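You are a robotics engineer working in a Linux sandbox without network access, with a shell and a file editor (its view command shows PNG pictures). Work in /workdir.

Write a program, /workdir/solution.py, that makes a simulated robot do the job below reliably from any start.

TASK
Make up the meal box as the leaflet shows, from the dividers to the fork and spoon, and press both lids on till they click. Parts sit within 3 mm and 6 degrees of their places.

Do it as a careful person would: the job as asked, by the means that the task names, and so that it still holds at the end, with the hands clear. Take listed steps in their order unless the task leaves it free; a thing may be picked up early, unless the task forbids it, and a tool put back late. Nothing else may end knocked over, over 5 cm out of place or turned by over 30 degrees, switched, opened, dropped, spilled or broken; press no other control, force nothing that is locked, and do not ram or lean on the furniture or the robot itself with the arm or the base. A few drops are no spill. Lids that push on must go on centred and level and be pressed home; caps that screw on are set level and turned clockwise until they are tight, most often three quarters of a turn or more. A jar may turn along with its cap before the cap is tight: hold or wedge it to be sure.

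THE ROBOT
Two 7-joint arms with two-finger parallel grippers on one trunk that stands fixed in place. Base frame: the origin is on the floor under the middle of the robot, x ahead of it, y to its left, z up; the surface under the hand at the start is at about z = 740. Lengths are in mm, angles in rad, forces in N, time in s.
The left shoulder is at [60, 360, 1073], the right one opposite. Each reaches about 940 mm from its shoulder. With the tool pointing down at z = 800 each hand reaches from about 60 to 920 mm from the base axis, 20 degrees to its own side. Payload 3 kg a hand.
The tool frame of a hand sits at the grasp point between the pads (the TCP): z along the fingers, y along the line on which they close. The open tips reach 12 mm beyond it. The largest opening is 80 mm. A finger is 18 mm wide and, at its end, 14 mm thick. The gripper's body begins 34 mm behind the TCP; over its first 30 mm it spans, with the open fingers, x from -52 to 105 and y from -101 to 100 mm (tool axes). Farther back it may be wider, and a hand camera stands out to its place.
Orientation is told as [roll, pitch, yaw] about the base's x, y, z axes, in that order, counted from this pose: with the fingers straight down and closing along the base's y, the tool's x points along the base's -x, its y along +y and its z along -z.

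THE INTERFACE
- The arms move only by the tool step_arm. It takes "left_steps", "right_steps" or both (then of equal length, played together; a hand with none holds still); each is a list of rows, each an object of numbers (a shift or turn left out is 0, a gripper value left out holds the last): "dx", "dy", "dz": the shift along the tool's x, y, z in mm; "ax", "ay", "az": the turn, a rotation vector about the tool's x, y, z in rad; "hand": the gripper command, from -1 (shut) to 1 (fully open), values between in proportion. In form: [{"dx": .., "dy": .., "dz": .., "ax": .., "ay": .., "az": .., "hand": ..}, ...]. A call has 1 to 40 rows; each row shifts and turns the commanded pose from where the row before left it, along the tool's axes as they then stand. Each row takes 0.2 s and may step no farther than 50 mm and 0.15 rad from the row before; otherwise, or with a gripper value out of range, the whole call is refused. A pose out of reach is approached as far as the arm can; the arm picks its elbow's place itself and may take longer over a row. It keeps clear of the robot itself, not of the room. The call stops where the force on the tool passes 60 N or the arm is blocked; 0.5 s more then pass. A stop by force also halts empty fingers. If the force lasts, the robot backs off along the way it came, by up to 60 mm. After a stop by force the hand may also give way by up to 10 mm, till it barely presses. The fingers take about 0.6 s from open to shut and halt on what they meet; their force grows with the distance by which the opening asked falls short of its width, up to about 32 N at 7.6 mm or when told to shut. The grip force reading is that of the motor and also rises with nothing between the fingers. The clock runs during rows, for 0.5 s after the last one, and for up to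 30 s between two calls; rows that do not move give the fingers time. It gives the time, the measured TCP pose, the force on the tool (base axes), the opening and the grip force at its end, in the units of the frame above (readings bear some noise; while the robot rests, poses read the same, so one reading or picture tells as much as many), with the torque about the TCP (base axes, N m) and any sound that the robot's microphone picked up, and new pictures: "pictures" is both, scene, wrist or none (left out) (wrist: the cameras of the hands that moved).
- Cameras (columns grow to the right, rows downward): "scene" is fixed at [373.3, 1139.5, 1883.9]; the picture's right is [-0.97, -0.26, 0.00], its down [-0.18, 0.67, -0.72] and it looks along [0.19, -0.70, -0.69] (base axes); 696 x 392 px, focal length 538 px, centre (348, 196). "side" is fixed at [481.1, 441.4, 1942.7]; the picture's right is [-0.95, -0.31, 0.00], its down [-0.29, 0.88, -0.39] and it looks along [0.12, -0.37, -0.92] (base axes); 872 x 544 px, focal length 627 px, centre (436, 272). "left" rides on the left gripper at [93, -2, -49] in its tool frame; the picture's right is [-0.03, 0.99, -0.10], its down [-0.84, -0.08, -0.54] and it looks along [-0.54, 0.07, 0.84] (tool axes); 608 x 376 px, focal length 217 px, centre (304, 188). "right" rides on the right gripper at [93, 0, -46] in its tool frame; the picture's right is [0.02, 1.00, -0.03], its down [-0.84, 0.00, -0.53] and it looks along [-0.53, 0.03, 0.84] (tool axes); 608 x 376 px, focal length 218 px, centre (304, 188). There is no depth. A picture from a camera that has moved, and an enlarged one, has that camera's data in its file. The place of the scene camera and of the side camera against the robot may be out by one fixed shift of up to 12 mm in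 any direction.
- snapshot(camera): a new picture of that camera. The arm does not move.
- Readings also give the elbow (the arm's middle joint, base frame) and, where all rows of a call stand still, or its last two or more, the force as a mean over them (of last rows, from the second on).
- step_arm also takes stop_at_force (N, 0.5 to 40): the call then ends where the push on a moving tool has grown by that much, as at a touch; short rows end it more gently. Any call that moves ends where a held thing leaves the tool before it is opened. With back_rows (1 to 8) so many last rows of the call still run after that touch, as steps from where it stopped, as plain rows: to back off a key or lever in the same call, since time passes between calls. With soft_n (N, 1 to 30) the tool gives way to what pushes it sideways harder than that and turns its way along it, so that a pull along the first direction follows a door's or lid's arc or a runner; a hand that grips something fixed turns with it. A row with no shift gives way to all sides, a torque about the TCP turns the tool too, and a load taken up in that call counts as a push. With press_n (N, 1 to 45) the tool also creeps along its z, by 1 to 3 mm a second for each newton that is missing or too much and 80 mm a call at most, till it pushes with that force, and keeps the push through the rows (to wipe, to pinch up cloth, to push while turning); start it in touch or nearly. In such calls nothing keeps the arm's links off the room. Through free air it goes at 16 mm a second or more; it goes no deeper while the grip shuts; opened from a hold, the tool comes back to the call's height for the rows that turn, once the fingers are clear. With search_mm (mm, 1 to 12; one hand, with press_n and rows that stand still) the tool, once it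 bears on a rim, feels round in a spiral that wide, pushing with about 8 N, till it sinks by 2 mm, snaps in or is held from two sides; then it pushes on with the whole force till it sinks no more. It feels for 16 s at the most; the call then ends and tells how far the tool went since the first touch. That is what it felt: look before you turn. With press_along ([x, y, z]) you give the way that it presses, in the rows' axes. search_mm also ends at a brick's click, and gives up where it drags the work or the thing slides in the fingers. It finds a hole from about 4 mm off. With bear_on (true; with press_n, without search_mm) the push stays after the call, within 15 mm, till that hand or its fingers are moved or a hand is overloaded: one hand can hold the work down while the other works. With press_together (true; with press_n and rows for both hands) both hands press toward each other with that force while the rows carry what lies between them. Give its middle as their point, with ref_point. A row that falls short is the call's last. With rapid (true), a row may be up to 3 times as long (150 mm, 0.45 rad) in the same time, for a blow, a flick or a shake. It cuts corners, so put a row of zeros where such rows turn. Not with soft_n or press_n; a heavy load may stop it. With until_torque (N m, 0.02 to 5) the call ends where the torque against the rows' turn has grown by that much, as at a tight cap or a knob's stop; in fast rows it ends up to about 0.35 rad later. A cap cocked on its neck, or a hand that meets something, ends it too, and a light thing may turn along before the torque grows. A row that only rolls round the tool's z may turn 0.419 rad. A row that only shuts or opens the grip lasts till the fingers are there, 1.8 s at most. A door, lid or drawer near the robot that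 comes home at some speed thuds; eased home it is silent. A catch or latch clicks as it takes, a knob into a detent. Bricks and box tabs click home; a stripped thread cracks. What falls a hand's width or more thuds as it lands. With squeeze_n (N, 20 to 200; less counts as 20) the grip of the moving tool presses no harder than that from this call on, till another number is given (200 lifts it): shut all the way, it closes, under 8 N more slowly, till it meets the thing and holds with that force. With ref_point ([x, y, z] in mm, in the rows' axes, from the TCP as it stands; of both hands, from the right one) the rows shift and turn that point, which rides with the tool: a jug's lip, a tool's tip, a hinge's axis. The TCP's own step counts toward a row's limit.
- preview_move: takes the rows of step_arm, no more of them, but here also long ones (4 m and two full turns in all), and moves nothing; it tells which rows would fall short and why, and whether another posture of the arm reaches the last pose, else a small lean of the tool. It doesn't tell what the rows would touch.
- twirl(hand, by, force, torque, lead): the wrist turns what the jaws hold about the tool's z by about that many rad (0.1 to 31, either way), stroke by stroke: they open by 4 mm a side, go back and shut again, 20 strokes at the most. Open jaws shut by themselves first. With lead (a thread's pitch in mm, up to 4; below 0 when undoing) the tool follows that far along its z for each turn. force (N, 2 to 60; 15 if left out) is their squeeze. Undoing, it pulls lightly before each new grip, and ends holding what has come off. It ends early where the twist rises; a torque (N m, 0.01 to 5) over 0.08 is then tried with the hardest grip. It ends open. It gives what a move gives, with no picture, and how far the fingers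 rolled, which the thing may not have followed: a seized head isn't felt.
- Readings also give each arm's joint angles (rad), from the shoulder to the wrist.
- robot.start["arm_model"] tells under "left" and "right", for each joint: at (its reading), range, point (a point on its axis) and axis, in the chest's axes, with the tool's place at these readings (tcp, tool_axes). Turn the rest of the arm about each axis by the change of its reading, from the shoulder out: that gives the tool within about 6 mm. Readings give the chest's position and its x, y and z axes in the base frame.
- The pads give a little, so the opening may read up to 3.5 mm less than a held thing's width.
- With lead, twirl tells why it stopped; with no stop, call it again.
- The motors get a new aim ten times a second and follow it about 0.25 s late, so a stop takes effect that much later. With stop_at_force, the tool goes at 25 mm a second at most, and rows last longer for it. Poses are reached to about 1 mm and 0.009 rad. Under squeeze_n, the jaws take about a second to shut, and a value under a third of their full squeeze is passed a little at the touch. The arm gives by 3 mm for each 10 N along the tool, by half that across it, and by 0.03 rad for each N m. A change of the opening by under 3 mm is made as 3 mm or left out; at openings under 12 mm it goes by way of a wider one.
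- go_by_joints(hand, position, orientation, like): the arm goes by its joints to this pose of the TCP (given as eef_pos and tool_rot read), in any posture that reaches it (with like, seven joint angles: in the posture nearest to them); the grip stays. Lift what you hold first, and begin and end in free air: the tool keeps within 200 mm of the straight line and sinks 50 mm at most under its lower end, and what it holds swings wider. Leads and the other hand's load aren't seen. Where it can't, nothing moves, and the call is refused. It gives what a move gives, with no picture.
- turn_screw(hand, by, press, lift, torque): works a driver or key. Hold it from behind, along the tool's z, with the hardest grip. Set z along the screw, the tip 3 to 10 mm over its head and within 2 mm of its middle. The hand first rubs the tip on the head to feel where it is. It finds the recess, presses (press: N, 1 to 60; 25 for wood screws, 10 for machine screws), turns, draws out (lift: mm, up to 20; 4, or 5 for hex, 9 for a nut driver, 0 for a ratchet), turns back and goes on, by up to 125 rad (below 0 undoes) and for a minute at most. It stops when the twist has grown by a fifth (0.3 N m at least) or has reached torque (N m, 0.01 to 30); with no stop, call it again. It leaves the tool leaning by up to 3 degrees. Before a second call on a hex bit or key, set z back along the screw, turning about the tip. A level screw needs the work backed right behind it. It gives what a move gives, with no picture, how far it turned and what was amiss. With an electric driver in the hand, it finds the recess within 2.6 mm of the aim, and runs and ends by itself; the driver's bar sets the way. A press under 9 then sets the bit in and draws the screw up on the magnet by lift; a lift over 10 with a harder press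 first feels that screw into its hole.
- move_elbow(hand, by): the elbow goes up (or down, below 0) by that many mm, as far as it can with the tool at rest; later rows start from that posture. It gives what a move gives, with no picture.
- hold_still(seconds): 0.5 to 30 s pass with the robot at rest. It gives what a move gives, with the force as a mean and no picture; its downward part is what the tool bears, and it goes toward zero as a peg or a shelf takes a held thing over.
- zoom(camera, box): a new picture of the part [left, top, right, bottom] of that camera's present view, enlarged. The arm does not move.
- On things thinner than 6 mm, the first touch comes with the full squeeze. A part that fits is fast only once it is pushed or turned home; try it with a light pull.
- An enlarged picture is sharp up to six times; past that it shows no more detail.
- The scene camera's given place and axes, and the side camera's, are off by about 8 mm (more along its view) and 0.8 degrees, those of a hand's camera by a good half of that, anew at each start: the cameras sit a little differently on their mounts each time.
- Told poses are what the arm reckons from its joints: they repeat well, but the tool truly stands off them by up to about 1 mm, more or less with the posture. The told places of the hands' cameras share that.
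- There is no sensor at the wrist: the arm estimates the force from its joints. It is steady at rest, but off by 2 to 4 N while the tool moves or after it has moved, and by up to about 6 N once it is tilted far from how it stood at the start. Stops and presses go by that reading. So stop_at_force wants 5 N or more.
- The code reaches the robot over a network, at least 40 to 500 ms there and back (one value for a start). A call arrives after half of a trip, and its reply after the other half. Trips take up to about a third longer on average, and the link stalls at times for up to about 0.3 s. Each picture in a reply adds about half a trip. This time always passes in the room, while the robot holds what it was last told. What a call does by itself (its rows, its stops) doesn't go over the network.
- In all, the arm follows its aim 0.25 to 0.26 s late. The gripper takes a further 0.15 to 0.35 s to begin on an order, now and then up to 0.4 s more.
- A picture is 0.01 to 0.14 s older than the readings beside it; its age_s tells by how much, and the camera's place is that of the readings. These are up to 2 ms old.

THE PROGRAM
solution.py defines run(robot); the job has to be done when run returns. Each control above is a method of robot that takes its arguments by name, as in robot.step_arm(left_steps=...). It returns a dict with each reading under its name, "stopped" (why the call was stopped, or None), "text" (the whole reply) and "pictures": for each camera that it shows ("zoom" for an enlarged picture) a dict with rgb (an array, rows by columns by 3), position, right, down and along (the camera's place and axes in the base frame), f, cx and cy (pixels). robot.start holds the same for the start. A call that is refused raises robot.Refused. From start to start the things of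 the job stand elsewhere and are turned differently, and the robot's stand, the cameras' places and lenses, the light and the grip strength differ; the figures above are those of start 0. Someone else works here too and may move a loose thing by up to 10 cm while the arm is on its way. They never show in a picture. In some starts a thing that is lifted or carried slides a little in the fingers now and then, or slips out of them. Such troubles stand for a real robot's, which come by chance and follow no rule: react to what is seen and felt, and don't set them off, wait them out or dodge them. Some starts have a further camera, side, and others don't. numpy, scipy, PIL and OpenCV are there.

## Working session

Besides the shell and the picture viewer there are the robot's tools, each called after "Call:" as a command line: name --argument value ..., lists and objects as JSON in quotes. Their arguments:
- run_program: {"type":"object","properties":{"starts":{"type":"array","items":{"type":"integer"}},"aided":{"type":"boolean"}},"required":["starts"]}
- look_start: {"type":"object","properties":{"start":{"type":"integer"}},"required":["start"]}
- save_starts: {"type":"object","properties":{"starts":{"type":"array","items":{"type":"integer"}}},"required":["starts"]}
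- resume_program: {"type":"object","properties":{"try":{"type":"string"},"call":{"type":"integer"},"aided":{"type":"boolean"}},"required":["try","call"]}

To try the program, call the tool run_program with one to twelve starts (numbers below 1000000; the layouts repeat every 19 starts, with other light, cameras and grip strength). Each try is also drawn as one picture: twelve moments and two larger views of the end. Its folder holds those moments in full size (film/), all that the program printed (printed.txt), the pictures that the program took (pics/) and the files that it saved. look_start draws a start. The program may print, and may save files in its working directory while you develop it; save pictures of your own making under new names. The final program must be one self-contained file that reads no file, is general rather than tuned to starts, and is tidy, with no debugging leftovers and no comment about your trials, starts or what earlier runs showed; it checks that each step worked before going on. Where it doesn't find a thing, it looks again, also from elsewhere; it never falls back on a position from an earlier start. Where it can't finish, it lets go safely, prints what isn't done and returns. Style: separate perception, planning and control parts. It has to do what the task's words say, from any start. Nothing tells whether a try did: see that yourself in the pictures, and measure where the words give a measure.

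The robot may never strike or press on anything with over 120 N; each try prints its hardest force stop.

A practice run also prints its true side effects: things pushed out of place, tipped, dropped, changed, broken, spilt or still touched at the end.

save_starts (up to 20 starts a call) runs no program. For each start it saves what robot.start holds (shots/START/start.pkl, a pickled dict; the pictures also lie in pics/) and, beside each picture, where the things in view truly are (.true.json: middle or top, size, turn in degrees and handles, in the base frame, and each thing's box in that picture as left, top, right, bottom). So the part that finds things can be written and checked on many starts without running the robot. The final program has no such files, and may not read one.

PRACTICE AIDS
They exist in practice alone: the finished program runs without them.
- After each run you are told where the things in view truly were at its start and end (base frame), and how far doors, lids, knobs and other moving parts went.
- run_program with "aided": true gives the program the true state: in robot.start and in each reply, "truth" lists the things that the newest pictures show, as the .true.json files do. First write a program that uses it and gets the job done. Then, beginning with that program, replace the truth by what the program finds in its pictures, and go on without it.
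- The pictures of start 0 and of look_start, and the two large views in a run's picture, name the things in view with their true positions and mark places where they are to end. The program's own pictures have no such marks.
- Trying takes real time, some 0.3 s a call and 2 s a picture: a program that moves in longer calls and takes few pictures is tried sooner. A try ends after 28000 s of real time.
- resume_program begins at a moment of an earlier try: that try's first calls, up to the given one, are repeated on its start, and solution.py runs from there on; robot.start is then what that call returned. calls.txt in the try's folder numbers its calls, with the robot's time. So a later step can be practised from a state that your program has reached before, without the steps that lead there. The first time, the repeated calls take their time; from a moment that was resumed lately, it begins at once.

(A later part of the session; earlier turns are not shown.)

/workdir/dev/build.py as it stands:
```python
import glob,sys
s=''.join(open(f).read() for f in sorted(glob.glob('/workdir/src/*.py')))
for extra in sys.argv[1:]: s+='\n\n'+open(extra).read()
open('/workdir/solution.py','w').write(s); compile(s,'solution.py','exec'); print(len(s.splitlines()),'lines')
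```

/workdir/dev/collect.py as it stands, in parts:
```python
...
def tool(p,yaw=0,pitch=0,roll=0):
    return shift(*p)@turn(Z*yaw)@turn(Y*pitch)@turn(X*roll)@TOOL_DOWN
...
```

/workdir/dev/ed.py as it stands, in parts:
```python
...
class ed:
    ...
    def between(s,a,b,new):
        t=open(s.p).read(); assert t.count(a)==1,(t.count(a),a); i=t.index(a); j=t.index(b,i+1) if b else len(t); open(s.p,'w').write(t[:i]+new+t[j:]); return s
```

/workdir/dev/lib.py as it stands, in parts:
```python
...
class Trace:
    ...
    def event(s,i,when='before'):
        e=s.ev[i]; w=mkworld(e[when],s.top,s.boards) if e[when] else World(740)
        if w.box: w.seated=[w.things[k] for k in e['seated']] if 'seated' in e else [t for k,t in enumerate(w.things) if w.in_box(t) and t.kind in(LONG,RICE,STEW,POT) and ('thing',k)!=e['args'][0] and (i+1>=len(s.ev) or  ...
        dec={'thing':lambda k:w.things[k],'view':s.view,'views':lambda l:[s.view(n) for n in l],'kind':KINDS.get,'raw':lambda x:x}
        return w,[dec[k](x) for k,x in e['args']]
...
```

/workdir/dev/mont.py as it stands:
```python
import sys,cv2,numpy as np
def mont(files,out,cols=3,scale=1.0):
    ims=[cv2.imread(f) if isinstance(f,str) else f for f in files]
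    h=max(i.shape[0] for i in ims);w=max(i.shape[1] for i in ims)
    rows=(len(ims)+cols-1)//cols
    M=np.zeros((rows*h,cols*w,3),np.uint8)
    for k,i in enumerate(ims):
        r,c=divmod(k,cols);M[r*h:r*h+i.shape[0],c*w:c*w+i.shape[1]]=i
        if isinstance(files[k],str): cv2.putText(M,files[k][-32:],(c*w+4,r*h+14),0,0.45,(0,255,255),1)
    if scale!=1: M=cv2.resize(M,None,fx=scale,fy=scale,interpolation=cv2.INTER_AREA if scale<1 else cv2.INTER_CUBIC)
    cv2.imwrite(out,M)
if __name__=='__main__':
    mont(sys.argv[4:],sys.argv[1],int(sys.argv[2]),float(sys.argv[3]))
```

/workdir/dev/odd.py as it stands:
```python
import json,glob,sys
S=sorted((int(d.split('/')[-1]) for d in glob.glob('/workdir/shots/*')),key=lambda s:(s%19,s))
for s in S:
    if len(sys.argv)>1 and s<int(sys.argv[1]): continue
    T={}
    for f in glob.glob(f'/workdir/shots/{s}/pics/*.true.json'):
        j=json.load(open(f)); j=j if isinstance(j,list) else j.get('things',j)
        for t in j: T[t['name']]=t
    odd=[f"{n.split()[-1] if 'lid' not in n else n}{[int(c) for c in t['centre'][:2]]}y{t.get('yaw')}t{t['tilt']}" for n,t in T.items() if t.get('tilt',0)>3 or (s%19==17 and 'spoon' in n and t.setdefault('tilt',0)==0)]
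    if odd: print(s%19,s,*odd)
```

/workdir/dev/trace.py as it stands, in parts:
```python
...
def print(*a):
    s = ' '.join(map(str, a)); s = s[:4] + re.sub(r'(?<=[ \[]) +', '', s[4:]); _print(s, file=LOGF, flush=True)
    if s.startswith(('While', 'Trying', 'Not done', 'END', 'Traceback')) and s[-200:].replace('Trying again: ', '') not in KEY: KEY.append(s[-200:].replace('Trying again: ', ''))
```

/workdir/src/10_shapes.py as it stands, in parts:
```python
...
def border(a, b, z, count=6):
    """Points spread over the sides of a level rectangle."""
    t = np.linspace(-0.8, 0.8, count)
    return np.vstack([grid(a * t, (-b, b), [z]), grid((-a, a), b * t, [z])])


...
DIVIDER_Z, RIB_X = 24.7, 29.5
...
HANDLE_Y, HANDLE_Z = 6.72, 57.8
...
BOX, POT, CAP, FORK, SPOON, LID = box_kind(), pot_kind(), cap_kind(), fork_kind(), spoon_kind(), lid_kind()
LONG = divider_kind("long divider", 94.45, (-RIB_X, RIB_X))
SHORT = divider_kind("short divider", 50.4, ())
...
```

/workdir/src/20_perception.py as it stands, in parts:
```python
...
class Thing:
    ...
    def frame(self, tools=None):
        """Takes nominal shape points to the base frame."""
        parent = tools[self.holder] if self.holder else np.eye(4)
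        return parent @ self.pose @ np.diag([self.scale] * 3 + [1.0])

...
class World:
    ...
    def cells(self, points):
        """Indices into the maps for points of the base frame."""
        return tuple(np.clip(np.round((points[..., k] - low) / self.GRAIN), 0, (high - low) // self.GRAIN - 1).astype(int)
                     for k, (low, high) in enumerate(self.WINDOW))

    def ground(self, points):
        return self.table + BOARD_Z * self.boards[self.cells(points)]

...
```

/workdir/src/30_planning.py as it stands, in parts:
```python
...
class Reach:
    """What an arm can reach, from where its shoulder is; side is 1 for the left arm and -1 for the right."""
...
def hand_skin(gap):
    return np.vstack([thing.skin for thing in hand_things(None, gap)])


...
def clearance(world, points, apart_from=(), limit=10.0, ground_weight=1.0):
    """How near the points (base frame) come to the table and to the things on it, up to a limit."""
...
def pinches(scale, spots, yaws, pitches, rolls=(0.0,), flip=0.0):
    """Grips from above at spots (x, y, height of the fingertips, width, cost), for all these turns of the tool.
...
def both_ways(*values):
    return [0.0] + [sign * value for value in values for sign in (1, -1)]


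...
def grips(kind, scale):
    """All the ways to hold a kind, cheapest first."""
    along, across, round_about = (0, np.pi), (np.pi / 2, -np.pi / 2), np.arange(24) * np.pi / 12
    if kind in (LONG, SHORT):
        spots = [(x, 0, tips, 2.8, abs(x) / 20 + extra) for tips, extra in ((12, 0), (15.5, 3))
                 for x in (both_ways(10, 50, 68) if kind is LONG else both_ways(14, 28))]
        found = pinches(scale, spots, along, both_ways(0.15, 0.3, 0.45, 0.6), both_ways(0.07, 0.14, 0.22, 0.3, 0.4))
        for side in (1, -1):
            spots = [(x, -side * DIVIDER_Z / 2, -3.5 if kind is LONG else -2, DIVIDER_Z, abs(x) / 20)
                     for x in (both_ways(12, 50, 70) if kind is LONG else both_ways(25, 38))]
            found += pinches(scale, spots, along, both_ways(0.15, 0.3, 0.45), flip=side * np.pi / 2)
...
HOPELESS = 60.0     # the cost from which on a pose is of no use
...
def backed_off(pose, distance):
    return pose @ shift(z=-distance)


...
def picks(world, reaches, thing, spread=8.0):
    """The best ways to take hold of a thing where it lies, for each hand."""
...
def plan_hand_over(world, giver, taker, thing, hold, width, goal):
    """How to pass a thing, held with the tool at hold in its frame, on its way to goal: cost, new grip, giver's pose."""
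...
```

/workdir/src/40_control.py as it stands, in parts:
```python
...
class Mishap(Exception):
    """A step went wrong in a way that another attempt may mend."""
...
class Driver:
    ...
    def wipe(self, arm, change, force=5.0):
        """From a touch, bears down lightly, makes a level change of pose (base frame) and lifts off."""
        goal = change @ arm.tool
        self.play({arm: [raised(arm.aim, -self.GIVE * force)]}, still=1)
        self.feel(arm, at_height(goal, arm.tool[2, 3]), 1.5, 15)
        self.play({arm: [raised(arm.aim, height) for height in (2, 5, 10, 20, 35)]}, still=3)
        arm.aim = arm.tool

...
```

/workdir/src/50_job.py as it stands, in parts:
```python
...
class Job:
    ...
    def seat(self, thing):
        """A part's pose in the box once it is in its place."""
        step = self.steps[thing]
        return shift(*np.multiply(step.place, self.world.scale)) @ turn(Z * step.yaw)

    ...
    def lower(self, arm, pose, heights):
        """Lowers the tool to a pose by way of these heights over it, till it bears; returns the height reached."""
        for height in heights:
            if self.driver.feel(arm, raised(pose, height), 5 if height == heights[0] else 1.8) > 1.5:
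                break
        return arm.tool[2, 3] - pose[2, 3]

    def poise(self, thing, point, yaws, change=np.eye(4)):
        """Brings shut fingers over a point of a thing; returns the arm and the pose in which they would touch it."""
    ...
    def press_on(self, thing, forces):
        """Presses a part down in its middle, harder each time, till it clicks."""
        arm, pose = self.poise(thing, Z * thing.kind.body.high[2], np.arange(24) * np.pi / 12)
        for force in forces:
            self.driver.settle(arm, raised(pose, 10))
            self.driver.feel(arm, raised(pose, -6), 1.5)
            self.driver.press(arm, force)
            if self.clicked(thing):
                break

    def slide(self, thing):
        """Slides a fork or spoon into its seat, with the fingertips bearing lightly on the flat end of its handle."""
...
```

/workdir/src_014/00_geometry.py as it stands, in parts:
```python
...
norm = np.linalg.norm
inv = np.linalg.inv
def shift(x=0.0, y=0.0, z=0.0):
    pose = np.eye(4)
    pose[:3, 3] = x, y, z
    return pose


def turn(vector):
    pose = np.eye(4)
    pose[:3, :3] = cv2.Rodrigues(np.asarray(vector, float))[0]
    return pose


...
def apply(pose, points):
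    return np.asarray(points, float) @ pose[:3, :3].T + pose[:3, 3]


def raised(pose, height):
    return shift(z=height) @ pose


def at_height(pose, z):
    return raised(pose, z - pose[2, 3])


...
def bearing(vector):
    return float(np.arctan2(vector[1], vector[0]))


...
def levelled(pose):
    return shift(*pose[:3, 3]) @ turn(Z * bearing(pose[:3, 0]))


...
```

```bash
cd /workdir/runs && grep -H "refind" 01[1-8]_*/trace.txt | cut -c1-150 | head -60
```

```text
011_start0/trace.txt:  E78 refind fork[684. -52.6 750.9] -> False d[-0. -0. -0. 0. 0. -0.] | 
011_start0/trace.txt:  E80 refind fork[684. -52.6 750.9] -> False d[-0. -0. -0. 0. 0. -0.] | 
011_start0/trace.txt:  E82 refind fork[684. -52.6 750.9] -> False d[-0. -0. -0. 0. 0. -0.] | 
011_start0/trace.txt:  E84 refind fork[684. -52.6 750.9] -> False d[-0. -0. -0. 0. 0. -0.] | 
011_start0/trace.txt:  E86 refind fork[684. -52.6 750.9] -> False d[-0. -0. -0. 0. 0. -0.] | 
011_start0/trace.txt:  E88 refind fork[684. -52.6 750.9] -> False d[-0. -0. -0. 0. 0. -0.] | 
011_start0/trace.txt:  E90 refind fork[684. -52.6 750.9] -> False d[-0. -0. -0. 0. 0. -0.] | 
011_start0/trace.txt:  E92 refind fork[684. -52.6 750.9] -> False d[-0. -0. -0. 0. 0. -0.] | 
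011_start0/trace.txt:  E94 refind fork[684. -52.6 750.9] -> False d[-0. -0. -0. 0. 0. -0.] | 
011_start0/trace.txt:  E96 refind fork[684. -52.6 750.9] -> False d[-0. -0. -0. 0. 0. -0.] | 
011_start0/trace.txt:  E98 refind fork[684. -52.6 750.9] -> False d[-0. -0. -0. 0. 0. -0.] | 
011_start0/trace.txt:  E100 refind fork[684. -52.6 750.9] -> False d[-0. -0. -0. 0. 0. -0.] | 
011_start0/trace.txt:  E102 refind fork[684. -52.6 750.9] -> False d[-0. -0. -0. 0. 0. -0.] | 
011_start0/trace.txt:  E104 refind fork[684. -52.6 750.9] -> False d[-0. -0. -0. 0. 0. -0.] | 
011_start0/trace.txt:  E106 refind fork[684. -52.6 750.9] -> False d[-0. -0. -0. 0. 0. -0.] | 
011_start0/trace.txt:  E108 refind fork[684. -52.6 750.9] -> False d[-0. -0. -0. 0. 0. -0.] | 
011_start0/trace.txt:  E110 refind fork[684. -52.6 750.9] -> False d[-0. -0. -0. 0. 0. -0.] | 
011_start0/trace.txt:  E112 refind fork[684. -52.6 750.9] -> False d[-0. -0. -0. 0. 0. -0.] | 
011_start0/trace.txt:  E114 refind fork[684. -52.6 750.9] -> False d[-0. -0. -0. 0. 0. -0.] | 
011_start0/trace.txt:  E116 refind fork[684. -52.6 750.9] -> False d[-0. -0. -0. 0. 0. -0.] | 
011_start0/trace.txt:  E118 refind fork[684. -52.6 750.9] -> False d[-0. -0. -0. 0. 0. -0.] | 
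011_start0/trace.txt:  E120 refind fork[684. -52.6 750.9] -> False d[-0. -0. -0. 0. 0. -0.] | 
011_start0/trace.txt:  E122 refind fork[684. -52.6 750.9] -> False d[-0. -0. -0. 0. 0. -0.] | 
011_start0/trace.txt:  E124 refind fork[684. -52.6 750.9] -> False d[-0. -0. -0. 0. 0. -0.] | 
011_start2/trace.txt:  E70 refind fork[697.7 64.6 759.6] -> False d[0. 0. 0. -0. 0. -0.] | 
011_start2/trace.txt:  E72 refind fork[697.7 64.6 759.6] -> False d[0. 0. 0. -0. 0. -0.] | 
011_start2/trace.txt:  E74 refind fork[697.7 64.6 759.6] -> False d[0. 0. 0. -0. 0. -0.] | 
011_start2/trace.txt:  E76 refind fork[697.7 64.6 759.6] -> False d[0. 0. 0. -0. 0. -0.] | 
011_start2/trace.txt:  E78 refind fork[697.7 64.6 759.6] -> False d[0. 0. 0. -0. 0. -0.] | 
011_start2/trace.txt:  E80 refind fork[697.7 64.6 759.6] -> False d[0. 0. 0. -0. 0. -0.] | 
011_start2/trace.txt:  E82 refind fork[697.7 64.6 759.6] -> False d[0. 0. 0. -0. 0. -0.] | 
011_start2/trace.txt:  E84 refind fork[697.7 64.6 759.6] -> False d[0. 0. 0. -0. 0. -0.] | 
011_start2/trace.txt:  E86 refind fork[697.7 64.6 759.6] -> False d[0. 0. 0. -0. 0. -0.] | 
011_start2/trace.txt:  E88 refind fork[697.7 64.6 759.6] -> False d[0. 0. 0. -0. 0. -0.] | 
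011_start2/trace.txt:  E90 refind fork[697.7 64.6 759.6] -> False d[0. 0. 0. -0. 0. -0.] | 
011_start4/trace.txt:  E73 refind fork[702.7 76.9 751.7] -> False d[0. 0. 0. -0. -0. -0.] | 
011_start4/trace.txt:  E75 refind fork[702.7 76.9 751.7] -> False d[0. 0. 0. -0. -0. -0.] | 
011_start4/trace.txt:  E77 refind fork[702.7 76.9 751.7] -> False d[0. 0. 0. -0. -0. -0.] | 
011_start4/trace.txt:  E79 refind fork[702.7 76.9 751.7] -> False d[0. 0. 0. -0. -0. -0.] | 
011_start4/trace.txt:  E81 refind fork[702.7 76.9 751.7] -> False d[0. 0. 0. -0. -0. -0.] | 
011_start4/trace.txt:  E83 refind fork[702.7 76.9 751.7] -> False d[0. 0. 0. -0. -0. -0.] | 
011_start4/trace.txt:  E85 refind fork[702.7 76.9 751.7] -> False d[0. 0. 0. -0. -0. -0.] | 
011_start4/trace.txt:  E87 refind fork[702.7 76.9 751.7] -> False d[0. 0. 0. -0. -0. -0.] | 
011_start4/trace.txt:  E89 refind fork[702.7 76.9 751.7] -> False d[0. 0. 0. -0. -0. -0.] | 
011_start4/trace.txt:  E91 refind fork[702.7 76.9 751.7] -> False d[0. 0. 0. -0. -0. -0.] | 
011_start4/trace.txt:  E93 refind fork[702.7 76.9 751.7] -> False d[0. 0. 0. -0. -0. -0.] | 
011_start4/trace.txt:  E95 refind fork[702.7 76.9 751.7] -> False d[0. 0. 0. -0. -0. -0.] | 
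011_start4/trace.txt:  E97 refind fork[702.7 76.9 751.7] -> False d[0. 0. 0. -0. -0. -0.] | 
011_start4/trace.txt:  E99 refind fork[702.7 76.9 751.7] -> False d[0. 0. 0. -0. -0. -0.] | 
011_start4/trace.txt:  E101 refind fork[702.7 76.9 751.7] -> False d[0. 0. 0. -0. -0. -0.] | 
011_start4/trace.txt:  E103 refind fork[702.7 76.9 751.7] -> False d[0. 0. 0. -0. -0. -0.] | 
011_start4/trace.txt:  E105 refind fork[702.7 76.9 751.7] -> False d[0. 0. 0. -0. -0. -0.] | 
011_start4/trace.txt:  E107 refind fork[702.7 76.9 751.7] -> False d[0. 0. 0. -0. -0. -0.] | 
011_start4/trace.txt:  E109 refind fork[702.7 76.9 751.7] -> False d[0. 0. 0. -0. -0. -0.] | 
011_start4/trace.txt:  E111 refind fork[702.7 76.9 751.7] -> False d[0. 0. 0. -0. -0. -0.] | 
011_start4/trace.txt:  E113 refind fork[702.7 76.9 751.7] -> False d[0. 0. 0. -0. -0. -0.] | 
011_start4/trace.txt:  E115 refind fork[702.7 76.9 751.7] -> False d[0. 0. 0. -0. -0. -0.] | 
011_start4/trace.txt:  E117 refind fork[702.7 76.9 751.7] -> False d[0. 0. 0. -0. -0. -0.] | 
012_start4/trace.txt:  E127 refind box[687.9 226.9 754.6] -> False d[-119. -106.2 -0.6 0. 0. 43. ] | 
012_start4/trace.txt:  E128 refind box[659. 806.5 754.6] -> False d[-574. 84.9 0. -0. -0. -14.9] | 
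```

```bash
cd /workdir/runs && grep -H "refind.*True" 01[1-8]_*/trace.txt | sed -E 's#/trace.txt: +E[0-9]+ refind##; s/-> True//; s/\|//' | awk '{k=$1; sub(/^[0-9]+_/,"",k); if(!(k $2 in s)){s[k $2]=1; print}}' | cut -c1-110 | head -30
```

```text
013_start3 sauce pot[676.7 581.9 768.9]  d[74.8 -26.6 1.3 0.1 0.3 0.5]  
013_start4 sauce pot[680. 479.8 765.3]  d[0.1 -4. -26.1 -0.7 1.4 0.2]  
013_start5 long divider[928.2 168.8 747.6]  d[-1.8 -4.7 2.5 89.6 7.7 -1.1]  
014_start11 sauce pot[772. 243.1 751.3]  d[-5.3 8. 2.8 32.7 16.6 3.6]  
014_start12 short divider[836. 231.9 746. ]  d[-144.3 -12. -4.9 79. -50.4 -50.1]  
014_start14_box   
014_start14 box[760.6 -133.3 745. ]  d[-15.9 -49.8 -0. 0. 0. -0.5]  
014_start15 sauce pot[626.2 470.3 762.8]  d[40.1 54. 1.8 0.5 1.1 -0.6]  
014_start16_box   
014_start16 box[714.2 23.9 747.9]  d[0. 0. -0. -0. 0. 0.8]  
014_start16 box[714.7 21.6 747.9]  d[1.3 -0.7 -0. -0. 0. 1.3]  
014_start16 box[715.5 22.4 747.9]  d[0.6 -0.6 -0. -0. 0. 0.2]  
014_start5 pot lid[834.6 339.3 742.2]  d[57.6 15.2 -0. -2.3 2.9 -2. ]  
014_start8 sauce pot[622.5 209.4 764.5]  d[55.6 -58.3 1.4 0.8 1. -0.6]  
015_start9_box   
015_start9 box[841.3 -105.4 762.8]  d[-33.4 -67.3 0. 0. 0. 0.9]  
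018_start12 pot lid[607.9 550. 749.9]  d[-5.7 52.6 6.5 12.4 4.1 -0.6]  
018_start13 sauce pot[697.5 323.1 772.1]  d[-78.1 -47.8 1.2 -0.1 2. 1.3]  
018_start16 short divider[777.8 275.8 747. ]  d[17.5 34.3 -22.3 89.5 6.4 7.2]  
018_start17 short divider[776.5 293.9 763.8]  d[-118.5 85.6 -5.9 1. -3.1 -28.8]  
```

```bash
cd /workdir/dev && cat ed.py && python3 - <<'E'
from ed import ed
e=ed('planning')
e('''def plan_station(world, reaches, seats, turning=True):''','''def plan_drag(world, reaches, thing):
    """The least shift along its surface after which a flat thing can be picked up with ease; or None."""
    best, best_cost, before, skin = None, HOPELESS, thing.pose, thing.skin + 3 * Z
    for distance, heading in itertools.product((25, 50, 90), np.arange(8) * np.pi / 4):
        way = distance * apply(turn(Z * heading), X)
        swept = np.vstack([skin + share * way for share in np.linspace(8 / distance, 1, 6)])
        if distance / 10 < best_cost and world.top[world.cells(swept)].all() and clearance(world, swept, [thing]) > 0:
            thing.pose = shift(*way) @ before
            cost = distance / 10 + min((pick.cost for pick in picks(world, reaches, thing, 0)), default=np.inf)
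            thing.pose = before
            if cost < best_cost:
                best, best_cost = shift(*way), cost
    return best


def plan_station(world, reaches, seats):''')
e('''np.arange(-18, 18) * np.pi / 18 if turning else [0.0]:''','''np.arange(-18, 18) * np.pi / 18:''')
e('''def plan_poke(''','''def bearing_spot(thing):
    """A point of a thing (nominal size) by which fingertips can slide it as it lies; None if they would tip it."""
    _, on_side, upright = thing.pose[2, :3]
    if thing.kind in (FORK, SPOON):
        return (thing.kind.body.low[0] + 10, 0, 4.5) if upright > 0 else (6, 0, 7)
    if thing.kind in (LONG, SHORT) and abs(on_side) > 0.7:
        return 0, 1.4 * np.sign(on_side), DIVIDER_Z / 2
    if thing.kind is LID:
        return min(border(70, 62, COVER_Z, 3), key=lambda point: apply(thing.frame(), point)[0])
    return None


def plan_poke(''')
e=ed('shapes')
e('HANDLE_Y, HANDLE_Z = 6.72, 57.8','COVER_Z, HANDLE_Y, HANDLE_Z = 36.0, 6.72, 57.8')
e('(-93.5, 93.5), (0, 36))','(-93.5, 93.5), (0, COVER_Z))')
e=ed('job')
e('''        if not pick:
            raise Mishap(f"there is no way to take the {thing.kind.name}")
''','''        if not pick:
            self.draw_out(thing)
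            raise Mishap(f"the {thing.kind.name} could not be taken where it lay")
''')
e('''    def close_on(self''','''    def draw_out(self, thing):
        """Slides a flat thing to where the fingers can get at it, if there is such a place."""
        change = None if bearing_spot(thing) is None else plan_drag(self.world, self.reaches, thing)
        if change is not None:
            self.slide(thing, change, ROUND_ABOUT)

    def close_on(self''')
e.between('''    def slide(self, thing):''','''    # ---- The steps''','''    def slide(self, thing, change, yaws):
        """Makes a level change to a flat thing's pose, with the fingertips bearing lightly on it."""
        arm, pose = self.poise(thing, bearing_spot(thing), yaws, change)
        if self.lower(arm, pose, (8, -4)) > 7:
            raise Mishap(f"the fingers met something over the {thing.kind.name}")
        self.driver.wipe(arm, change)
        thing.pose = change @ thing.pose

    def slide_home(self, thing):
        change = at_height(self.world.box.pose @ self.seat(thing), thing.pose[2, 3]) @ inv(levelled(thing.pose))
        self.slide(thing, change, bearing(thing.pose[:3, 1]) + np.array([0, np.pi]))

''')
e('            self.slide(thing)\n','            self.slide_home(thing)\n')
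e('np.arange(24) * np.pi / 12)','ROUND_ABOUT)')
e=ed('geometry')
e('norm = np.linalg.norm\n','ROUND_ABOUT = np.arange(24) * np.pi / 12\nnorm = np.linalg.norm\n')
E
cd /workdir; sed -i 's/along, across, round_about = (0, np.pi), (np.pi \/ 2, -np.pi \/ 2), np.arange(24) \* np.pi \/ 12/along, across = (0, np.pi), (np.pi \/ 2, -np.pi \/ 2)/; s/round_about/ROUND_ABOUT/g; s/np.arange(24) \* np.pi \/ 12/ROUND_ABOUT/g' src/30_planning.py; grep -n "ROUND_ABOUT" src/*.py | cut -c1-170; grep -n -A8 "def slide_home" src/50_job.py; cd dev; cat > t_x.py <<'E'
from lib import *
t=Trace('018_start17'); w,a=t.event(73,'after'); sp=a[0]
R={'left':Reach(np.array([60,360,1073.]),1),'right':Reach(np.array([60,-360,1073.]),-1)}
goal=w.box.pose@shift(0,-68*w.scale,4)
t0=time.time(); c=plan_drag(w,R,sp); print(c[:3,3],time.time()-t0); sp.pose=c@sp.pose
P=sorted(picks(w,R,sp),key=lambda p:p.cost); print(len(P))
for p in P[:8]:
    t0=time.time(); g,k=(R[p.hand],R['left' if p.hand=='right' else 'right']); r=plan_hand_over(w,g,k,sp,p.grip.settled,p.grip.width,goal)
    print(p.hand,round(p.cost,1),p.grip.tool[:3,3],p.grip.tool[:3,2],r[0],r[1] and (r[1].tool[:3,3],r[1].tool[:3,2]),round(time.time()-t0,1))
E
python3 t_x.py
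```

```text
"""tiny patch helper: ed(file)(old,new)"""
import glob
class ed:
    def __init__(s,n): s.p=(glob.glob(f'/workdir/src/*{n}*.py') or glob.glob(f'/workdir/dev/{n}.py'))[0]
    def __call__(s,a,b):
        t=open(s.p).read(); assert t.count(a)==1,(t.count(a),a); open(s.p,'w').write(t.replace(a,b)); return s
    def between(s,a,b,new):
        t=open(s.p).read(); assert t.count(a)==1,(t.count(a),a); i=t.index(a); j=t.index(b,i+1) if b else len(t); open(s.p,'w').write(t[:i]+new+t[j:]); return s
src/00_geometry.py:24:ROUND_ABOUT = np.arange(24) * np.pi / 12
src/30_planning.py:131:        found = pinches(scale, [(0, 0, 16, 2 * POT_R, 20), (0, 0, 22, 2 * POT_R, 22)], ROUND_ABOUT, both_ways(0.12, 0.25))
src/30_planning.py:132:        found += cradles(scale, ROUND_ABOUT)
src/30_planning.py:134:        found = pinches(scale, [(0, 0, 3, 2 * CAP_R, 0), (0, 0, 5.5, 2 * CAP_R, 3)], ROUND_ABOUT, both_ways(0.12, 0.25))
src/30_planning.py:250:    poses = np.array([place @ turn(Y * angle) @ facing for angle in ROUND_ABOUT])
src/30_planning.py:431:    for heading, distance in itertools.product(ROUND_ABOUT, (340, 400)):
src/50_job.py:233:            self.slide(thing, change, ROUND_ABOUT)
src/50_job.py:364:        arm, pose = self.poise(thing, Z * thing.kind.body.high[2], ROUND_ABOUT)
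380:    def slide_home(self, thing):
381-        change = at_height(self.world.box.pose @ self.seat(thing), thing.pose[2, 3]) @ inv(levelled(thing.pose))
382-        self.slide(thing, change, bearing(thing.pose[:3, 1]) + np.array([0, np.pi]))
383-
384-    # ---- The steps ---------------------------------------------------------------------
385-
386-    def misfit(self, thing):
387-        """How far a part is off its seat: shift and turn in the seat's axes."""
388-        pose = inv(self.world.box.pose @ self.seat(thing)) @ thing.poseTraceback (most recent call last):
  File "/workdir/dev/t_x.py", line 5, in <module>
    t0=time.time(); c=plan_drag(w,R,sp); print(c[:3,3],time.time()-t0); sp.pose=c@sp.pose
                                               ~^^^^^^
TypeError: 'NoneType' object is not subscriptable
```

```bash
cd /workdir/dev; cat > t_y.py <<'E'
from lib import *
t=Trace('018_start17'); w,a=t.event(73,'after'); sp=a[0]
R={'left':Reach(np.array([60,360,1073.]),1),'right':Reach(np.array([60,-360,1073.]),-1)}
before=sp.pose; skin=sp.skin+3*Z
for d,h in itertools.product((25,50,90),np.arange(8)*np.pi/4):
    way=d*apply(turn(Z*h),X); sp.pose=shift(*way)@before
    print(d,round(h*57.3),[round(clearance(w,skin+s*way,[sp]),1) for s in np.linspace(8/d,1,6)],min((round(p.cost,1) for p in picks(w,R,sp,0)),default=None))
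E
python3 t_y.py | sed 's/np.float64//g'
```

```text
25 0 [(1.7), (1.7), (1.7), (1.7), (1.7), (1.7)] None
25 45 [(1.7), (1.7), (1.7), (1.7), (1.7), (1.7)] None
25 90 [(1.7), (1.7), (1.7), (1.7), (1.7), (1.7)] None
25 135 [(-0.6), (1.7), (1.7), (1.7), (1.7), (1.7)] None
25 180 [(-1.9), (-2.4), (-2.4), (-2.4), (-2.4), (-2.4)] None
25 225 [(-4.2), (-5.2), (-5.4), (-5.8), (-6.5), (-7.2)] None
25 270 [(-5.2), (-5.4), (-5.8), (-7.2), (-7.8), (-7.8)] None
25 315 [(-3.9), (-4.2), (-5.2), (-5.4), (-5.4), (-7.2)] None
50 0 [(1.7), (1.7), (1.7), (1.7), (1.7), (1.7)] None
50 45 [(1.7), (1.7), (1.7), (1.7), (1.7), (1.7)] None
50 90 [(1.7), (1.7), (1.7), (1.7), (1.7), (1.7)] None
50 135 [(-0.6), (1.7), (1.7), (1.7), (1.7), (1.7)] 4.0
50 180 [(-1.9), (-2.4), (-2.4), (-2.4), (-2.4), (-2.4)] None
50 225 [(-4.2), (-5.4), (-7.2), (-7.8), (-7.8), (-7.8)] None
50 270 [(-5.2), (-6.5), (-7.8), (-7.8), (-7.8), (-7.8)] None
50 315 [(-3.9), (-5.4), (-7.2), (-7.8), (-7.8), (-7.8)] None
90 0 [(1.7), (1.7), (1.7), (1.7), (1.7), (1.7)] None
90 45 [(1.7), (1.7), (1.7), (1.7), (1.7), (1.7)] None
90 90 [(1.7), (1.7), (1.7), (1.7), (1.7), (1.7)] None
90 135 [(-0.6), (1.7), (1.7), (1.7), (-1.2), (-4.0)] 2.4
90 180 [(-1.9), (-2.4), (-2.4), (-3.6), (-3.6), (-3.6)] None
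90 225 [(-4.2), (-7.2), (-7.8), (-7.8), (-7.8), (-7.8)] None
90 270 [(-5.2), (-7.8), (-7.8), (-7.8), (-7.8), (-7.8)] None
90 315 [(-3.9), (-7.2), (-7.8), (-7.8), (-6.6), (-5.4)] None
```

```bash
cd /workdir/dev && python3 - <<'E'
from ed import ed
e=ed('planning')
e('''        spots = [(x, 0, -middle - 4.5, width, cost) for x, middle, width, cost in
                 ((-58, 3.3, 13.3, 0), (-46, 4.6, 12.6, 1), (-30, 6.7, 11.3, 3), (10, 9.6, 7.5, 3))]
        found += pinches(scale, spots, along, both_ways(0.15, 0.3, 0.45), flip=np.pi)
''','''        spots = [(-58, 0, -8.5, 13.3, 1), (-46, 0, -9.5, 12.6, 0), (-30, 0, -10.5, 11.3, 3)]
        found += pinches(scale, spots, along, both_ways(0.15, 0.3, 0.45, 0.6), both_ways(0.15), flip=np.pi)
''')
e('''    poses = thing.pose @ np.array([grip.tool for grip in choice])
''','''    poses = thing.pose @ np.array([grip.tool for grip in choice])
    sunk = max(0.0, ground - thing.skin[:, 2].min())
''')
e('''    choice = grips(thing.kind, thing.scale)
    if thing.kind is LONG and world.ground(thing.skin).min() > world.table:
''','''    choice, ground = grips(thing.kind, thing.scale), world.ground(thing.skin).min()
    if thing.kind is LONG and ground > world.table:
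''')
e('''                room = min(clearance(world, apply(raised(backed_off(pose, back), 0.5), hand_skin(opening)), [thing],
                                     ground_weight=3) for back in (0, 15))
''','''                room = min(clearance(world, apply(raised(backed_off(pose, back), sunk + 0.5), hand_skin(opening)),
                                     [thing], ground_weight=3) for back in (0, 15))
''')
e('itertools.product((25, 50, 90), np.arange(8) * np.pi / 4)','itertools.product((25, 50, 75, 110), ROUND_ABOUT[::2])')
E
python3 t_x.py
```

```text
[-25.   43.3   0. ] 0.3150789737701416
23
right 4.3 [-43.02   0.    -5.37] [-0.43 -0.    0.9 ] 19.07896844306466 (array([ 5.61,  0.  , 16.47]), array([ 0.,  0., -1.])) 0.2
right 5.1 [-43.02   0.    -5.08] [-0.3  -0.    0.96] 19.521794737426077 (array([ 5.61,  0.  , 16.47]), array([ 0.,  0., -1.])) 0.2
right 5.4 [-43.02   0.    -5.34] [-0.56 -0.    0.83] 18.571360566856804 (array([ 5.61,  0.  , 16.47]), array([ 0.,  0., -1.])) 0.2
right 5.9 [-54.24   0.    -6.28] [-0.56 -0.    0.83] 18.83491880788629 (array([ 5.61,  0.  , 18.34]), array([ 0.,  0., -1.])) 0.2
right 6.3 [-54.24   0.    -6.31] [-0.43 -0.    0.9 ] 19.08988691086879 (array([ 5.61,  0.  , 16.47]), array([ 0.,  0., -1.])) 0.2
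right 8.4 [-28.05   0.    -4.14] [-0.3  -0.    0.96] 19.51827660601812 (array([ 5.61,  0.  , 16.47]), array([ 0.,  0., -1.])) 0.2
right 9.0 [-28.05   0.    -4.44] [-0.43 -0.    0.9 ] 19.068332422975917 (array([ 5.61,  0.  , 16.47]), array([ 0.,  0., -1.])) 0.2
right 10.0 [-43.02  -0.4   -7.14] [-0.3   0.14  0.94] 19.52181566316911 (array([ 5.61,  0.  , 16.47]), array([ 0.,  0., -1.])) 0.2
```

```bash
cd /workdir/dev && python3 - <<'E'
from ed import ed
e=ed('job')
e('''        return np.hypot(x / along, y / across) < (1 if self.touches[thing] < 3 else 1.4) and z < 2.2 and norm(turned) < 0.085
''','''        lenience = np.interp(self.touches[thing], (2, 6), (1, 1.7))
        return np.hypot(x / along, y / across) < lenience and z < 2.2 and norm(turned) < 0.085
''')
e('norm(turned) < 0.4 and touches < 6','norm(turned) < 0.4 and touches < 10')
E
cd ..
python3 dev/build.py dev/trace.py
```

```text
2264 lines
```

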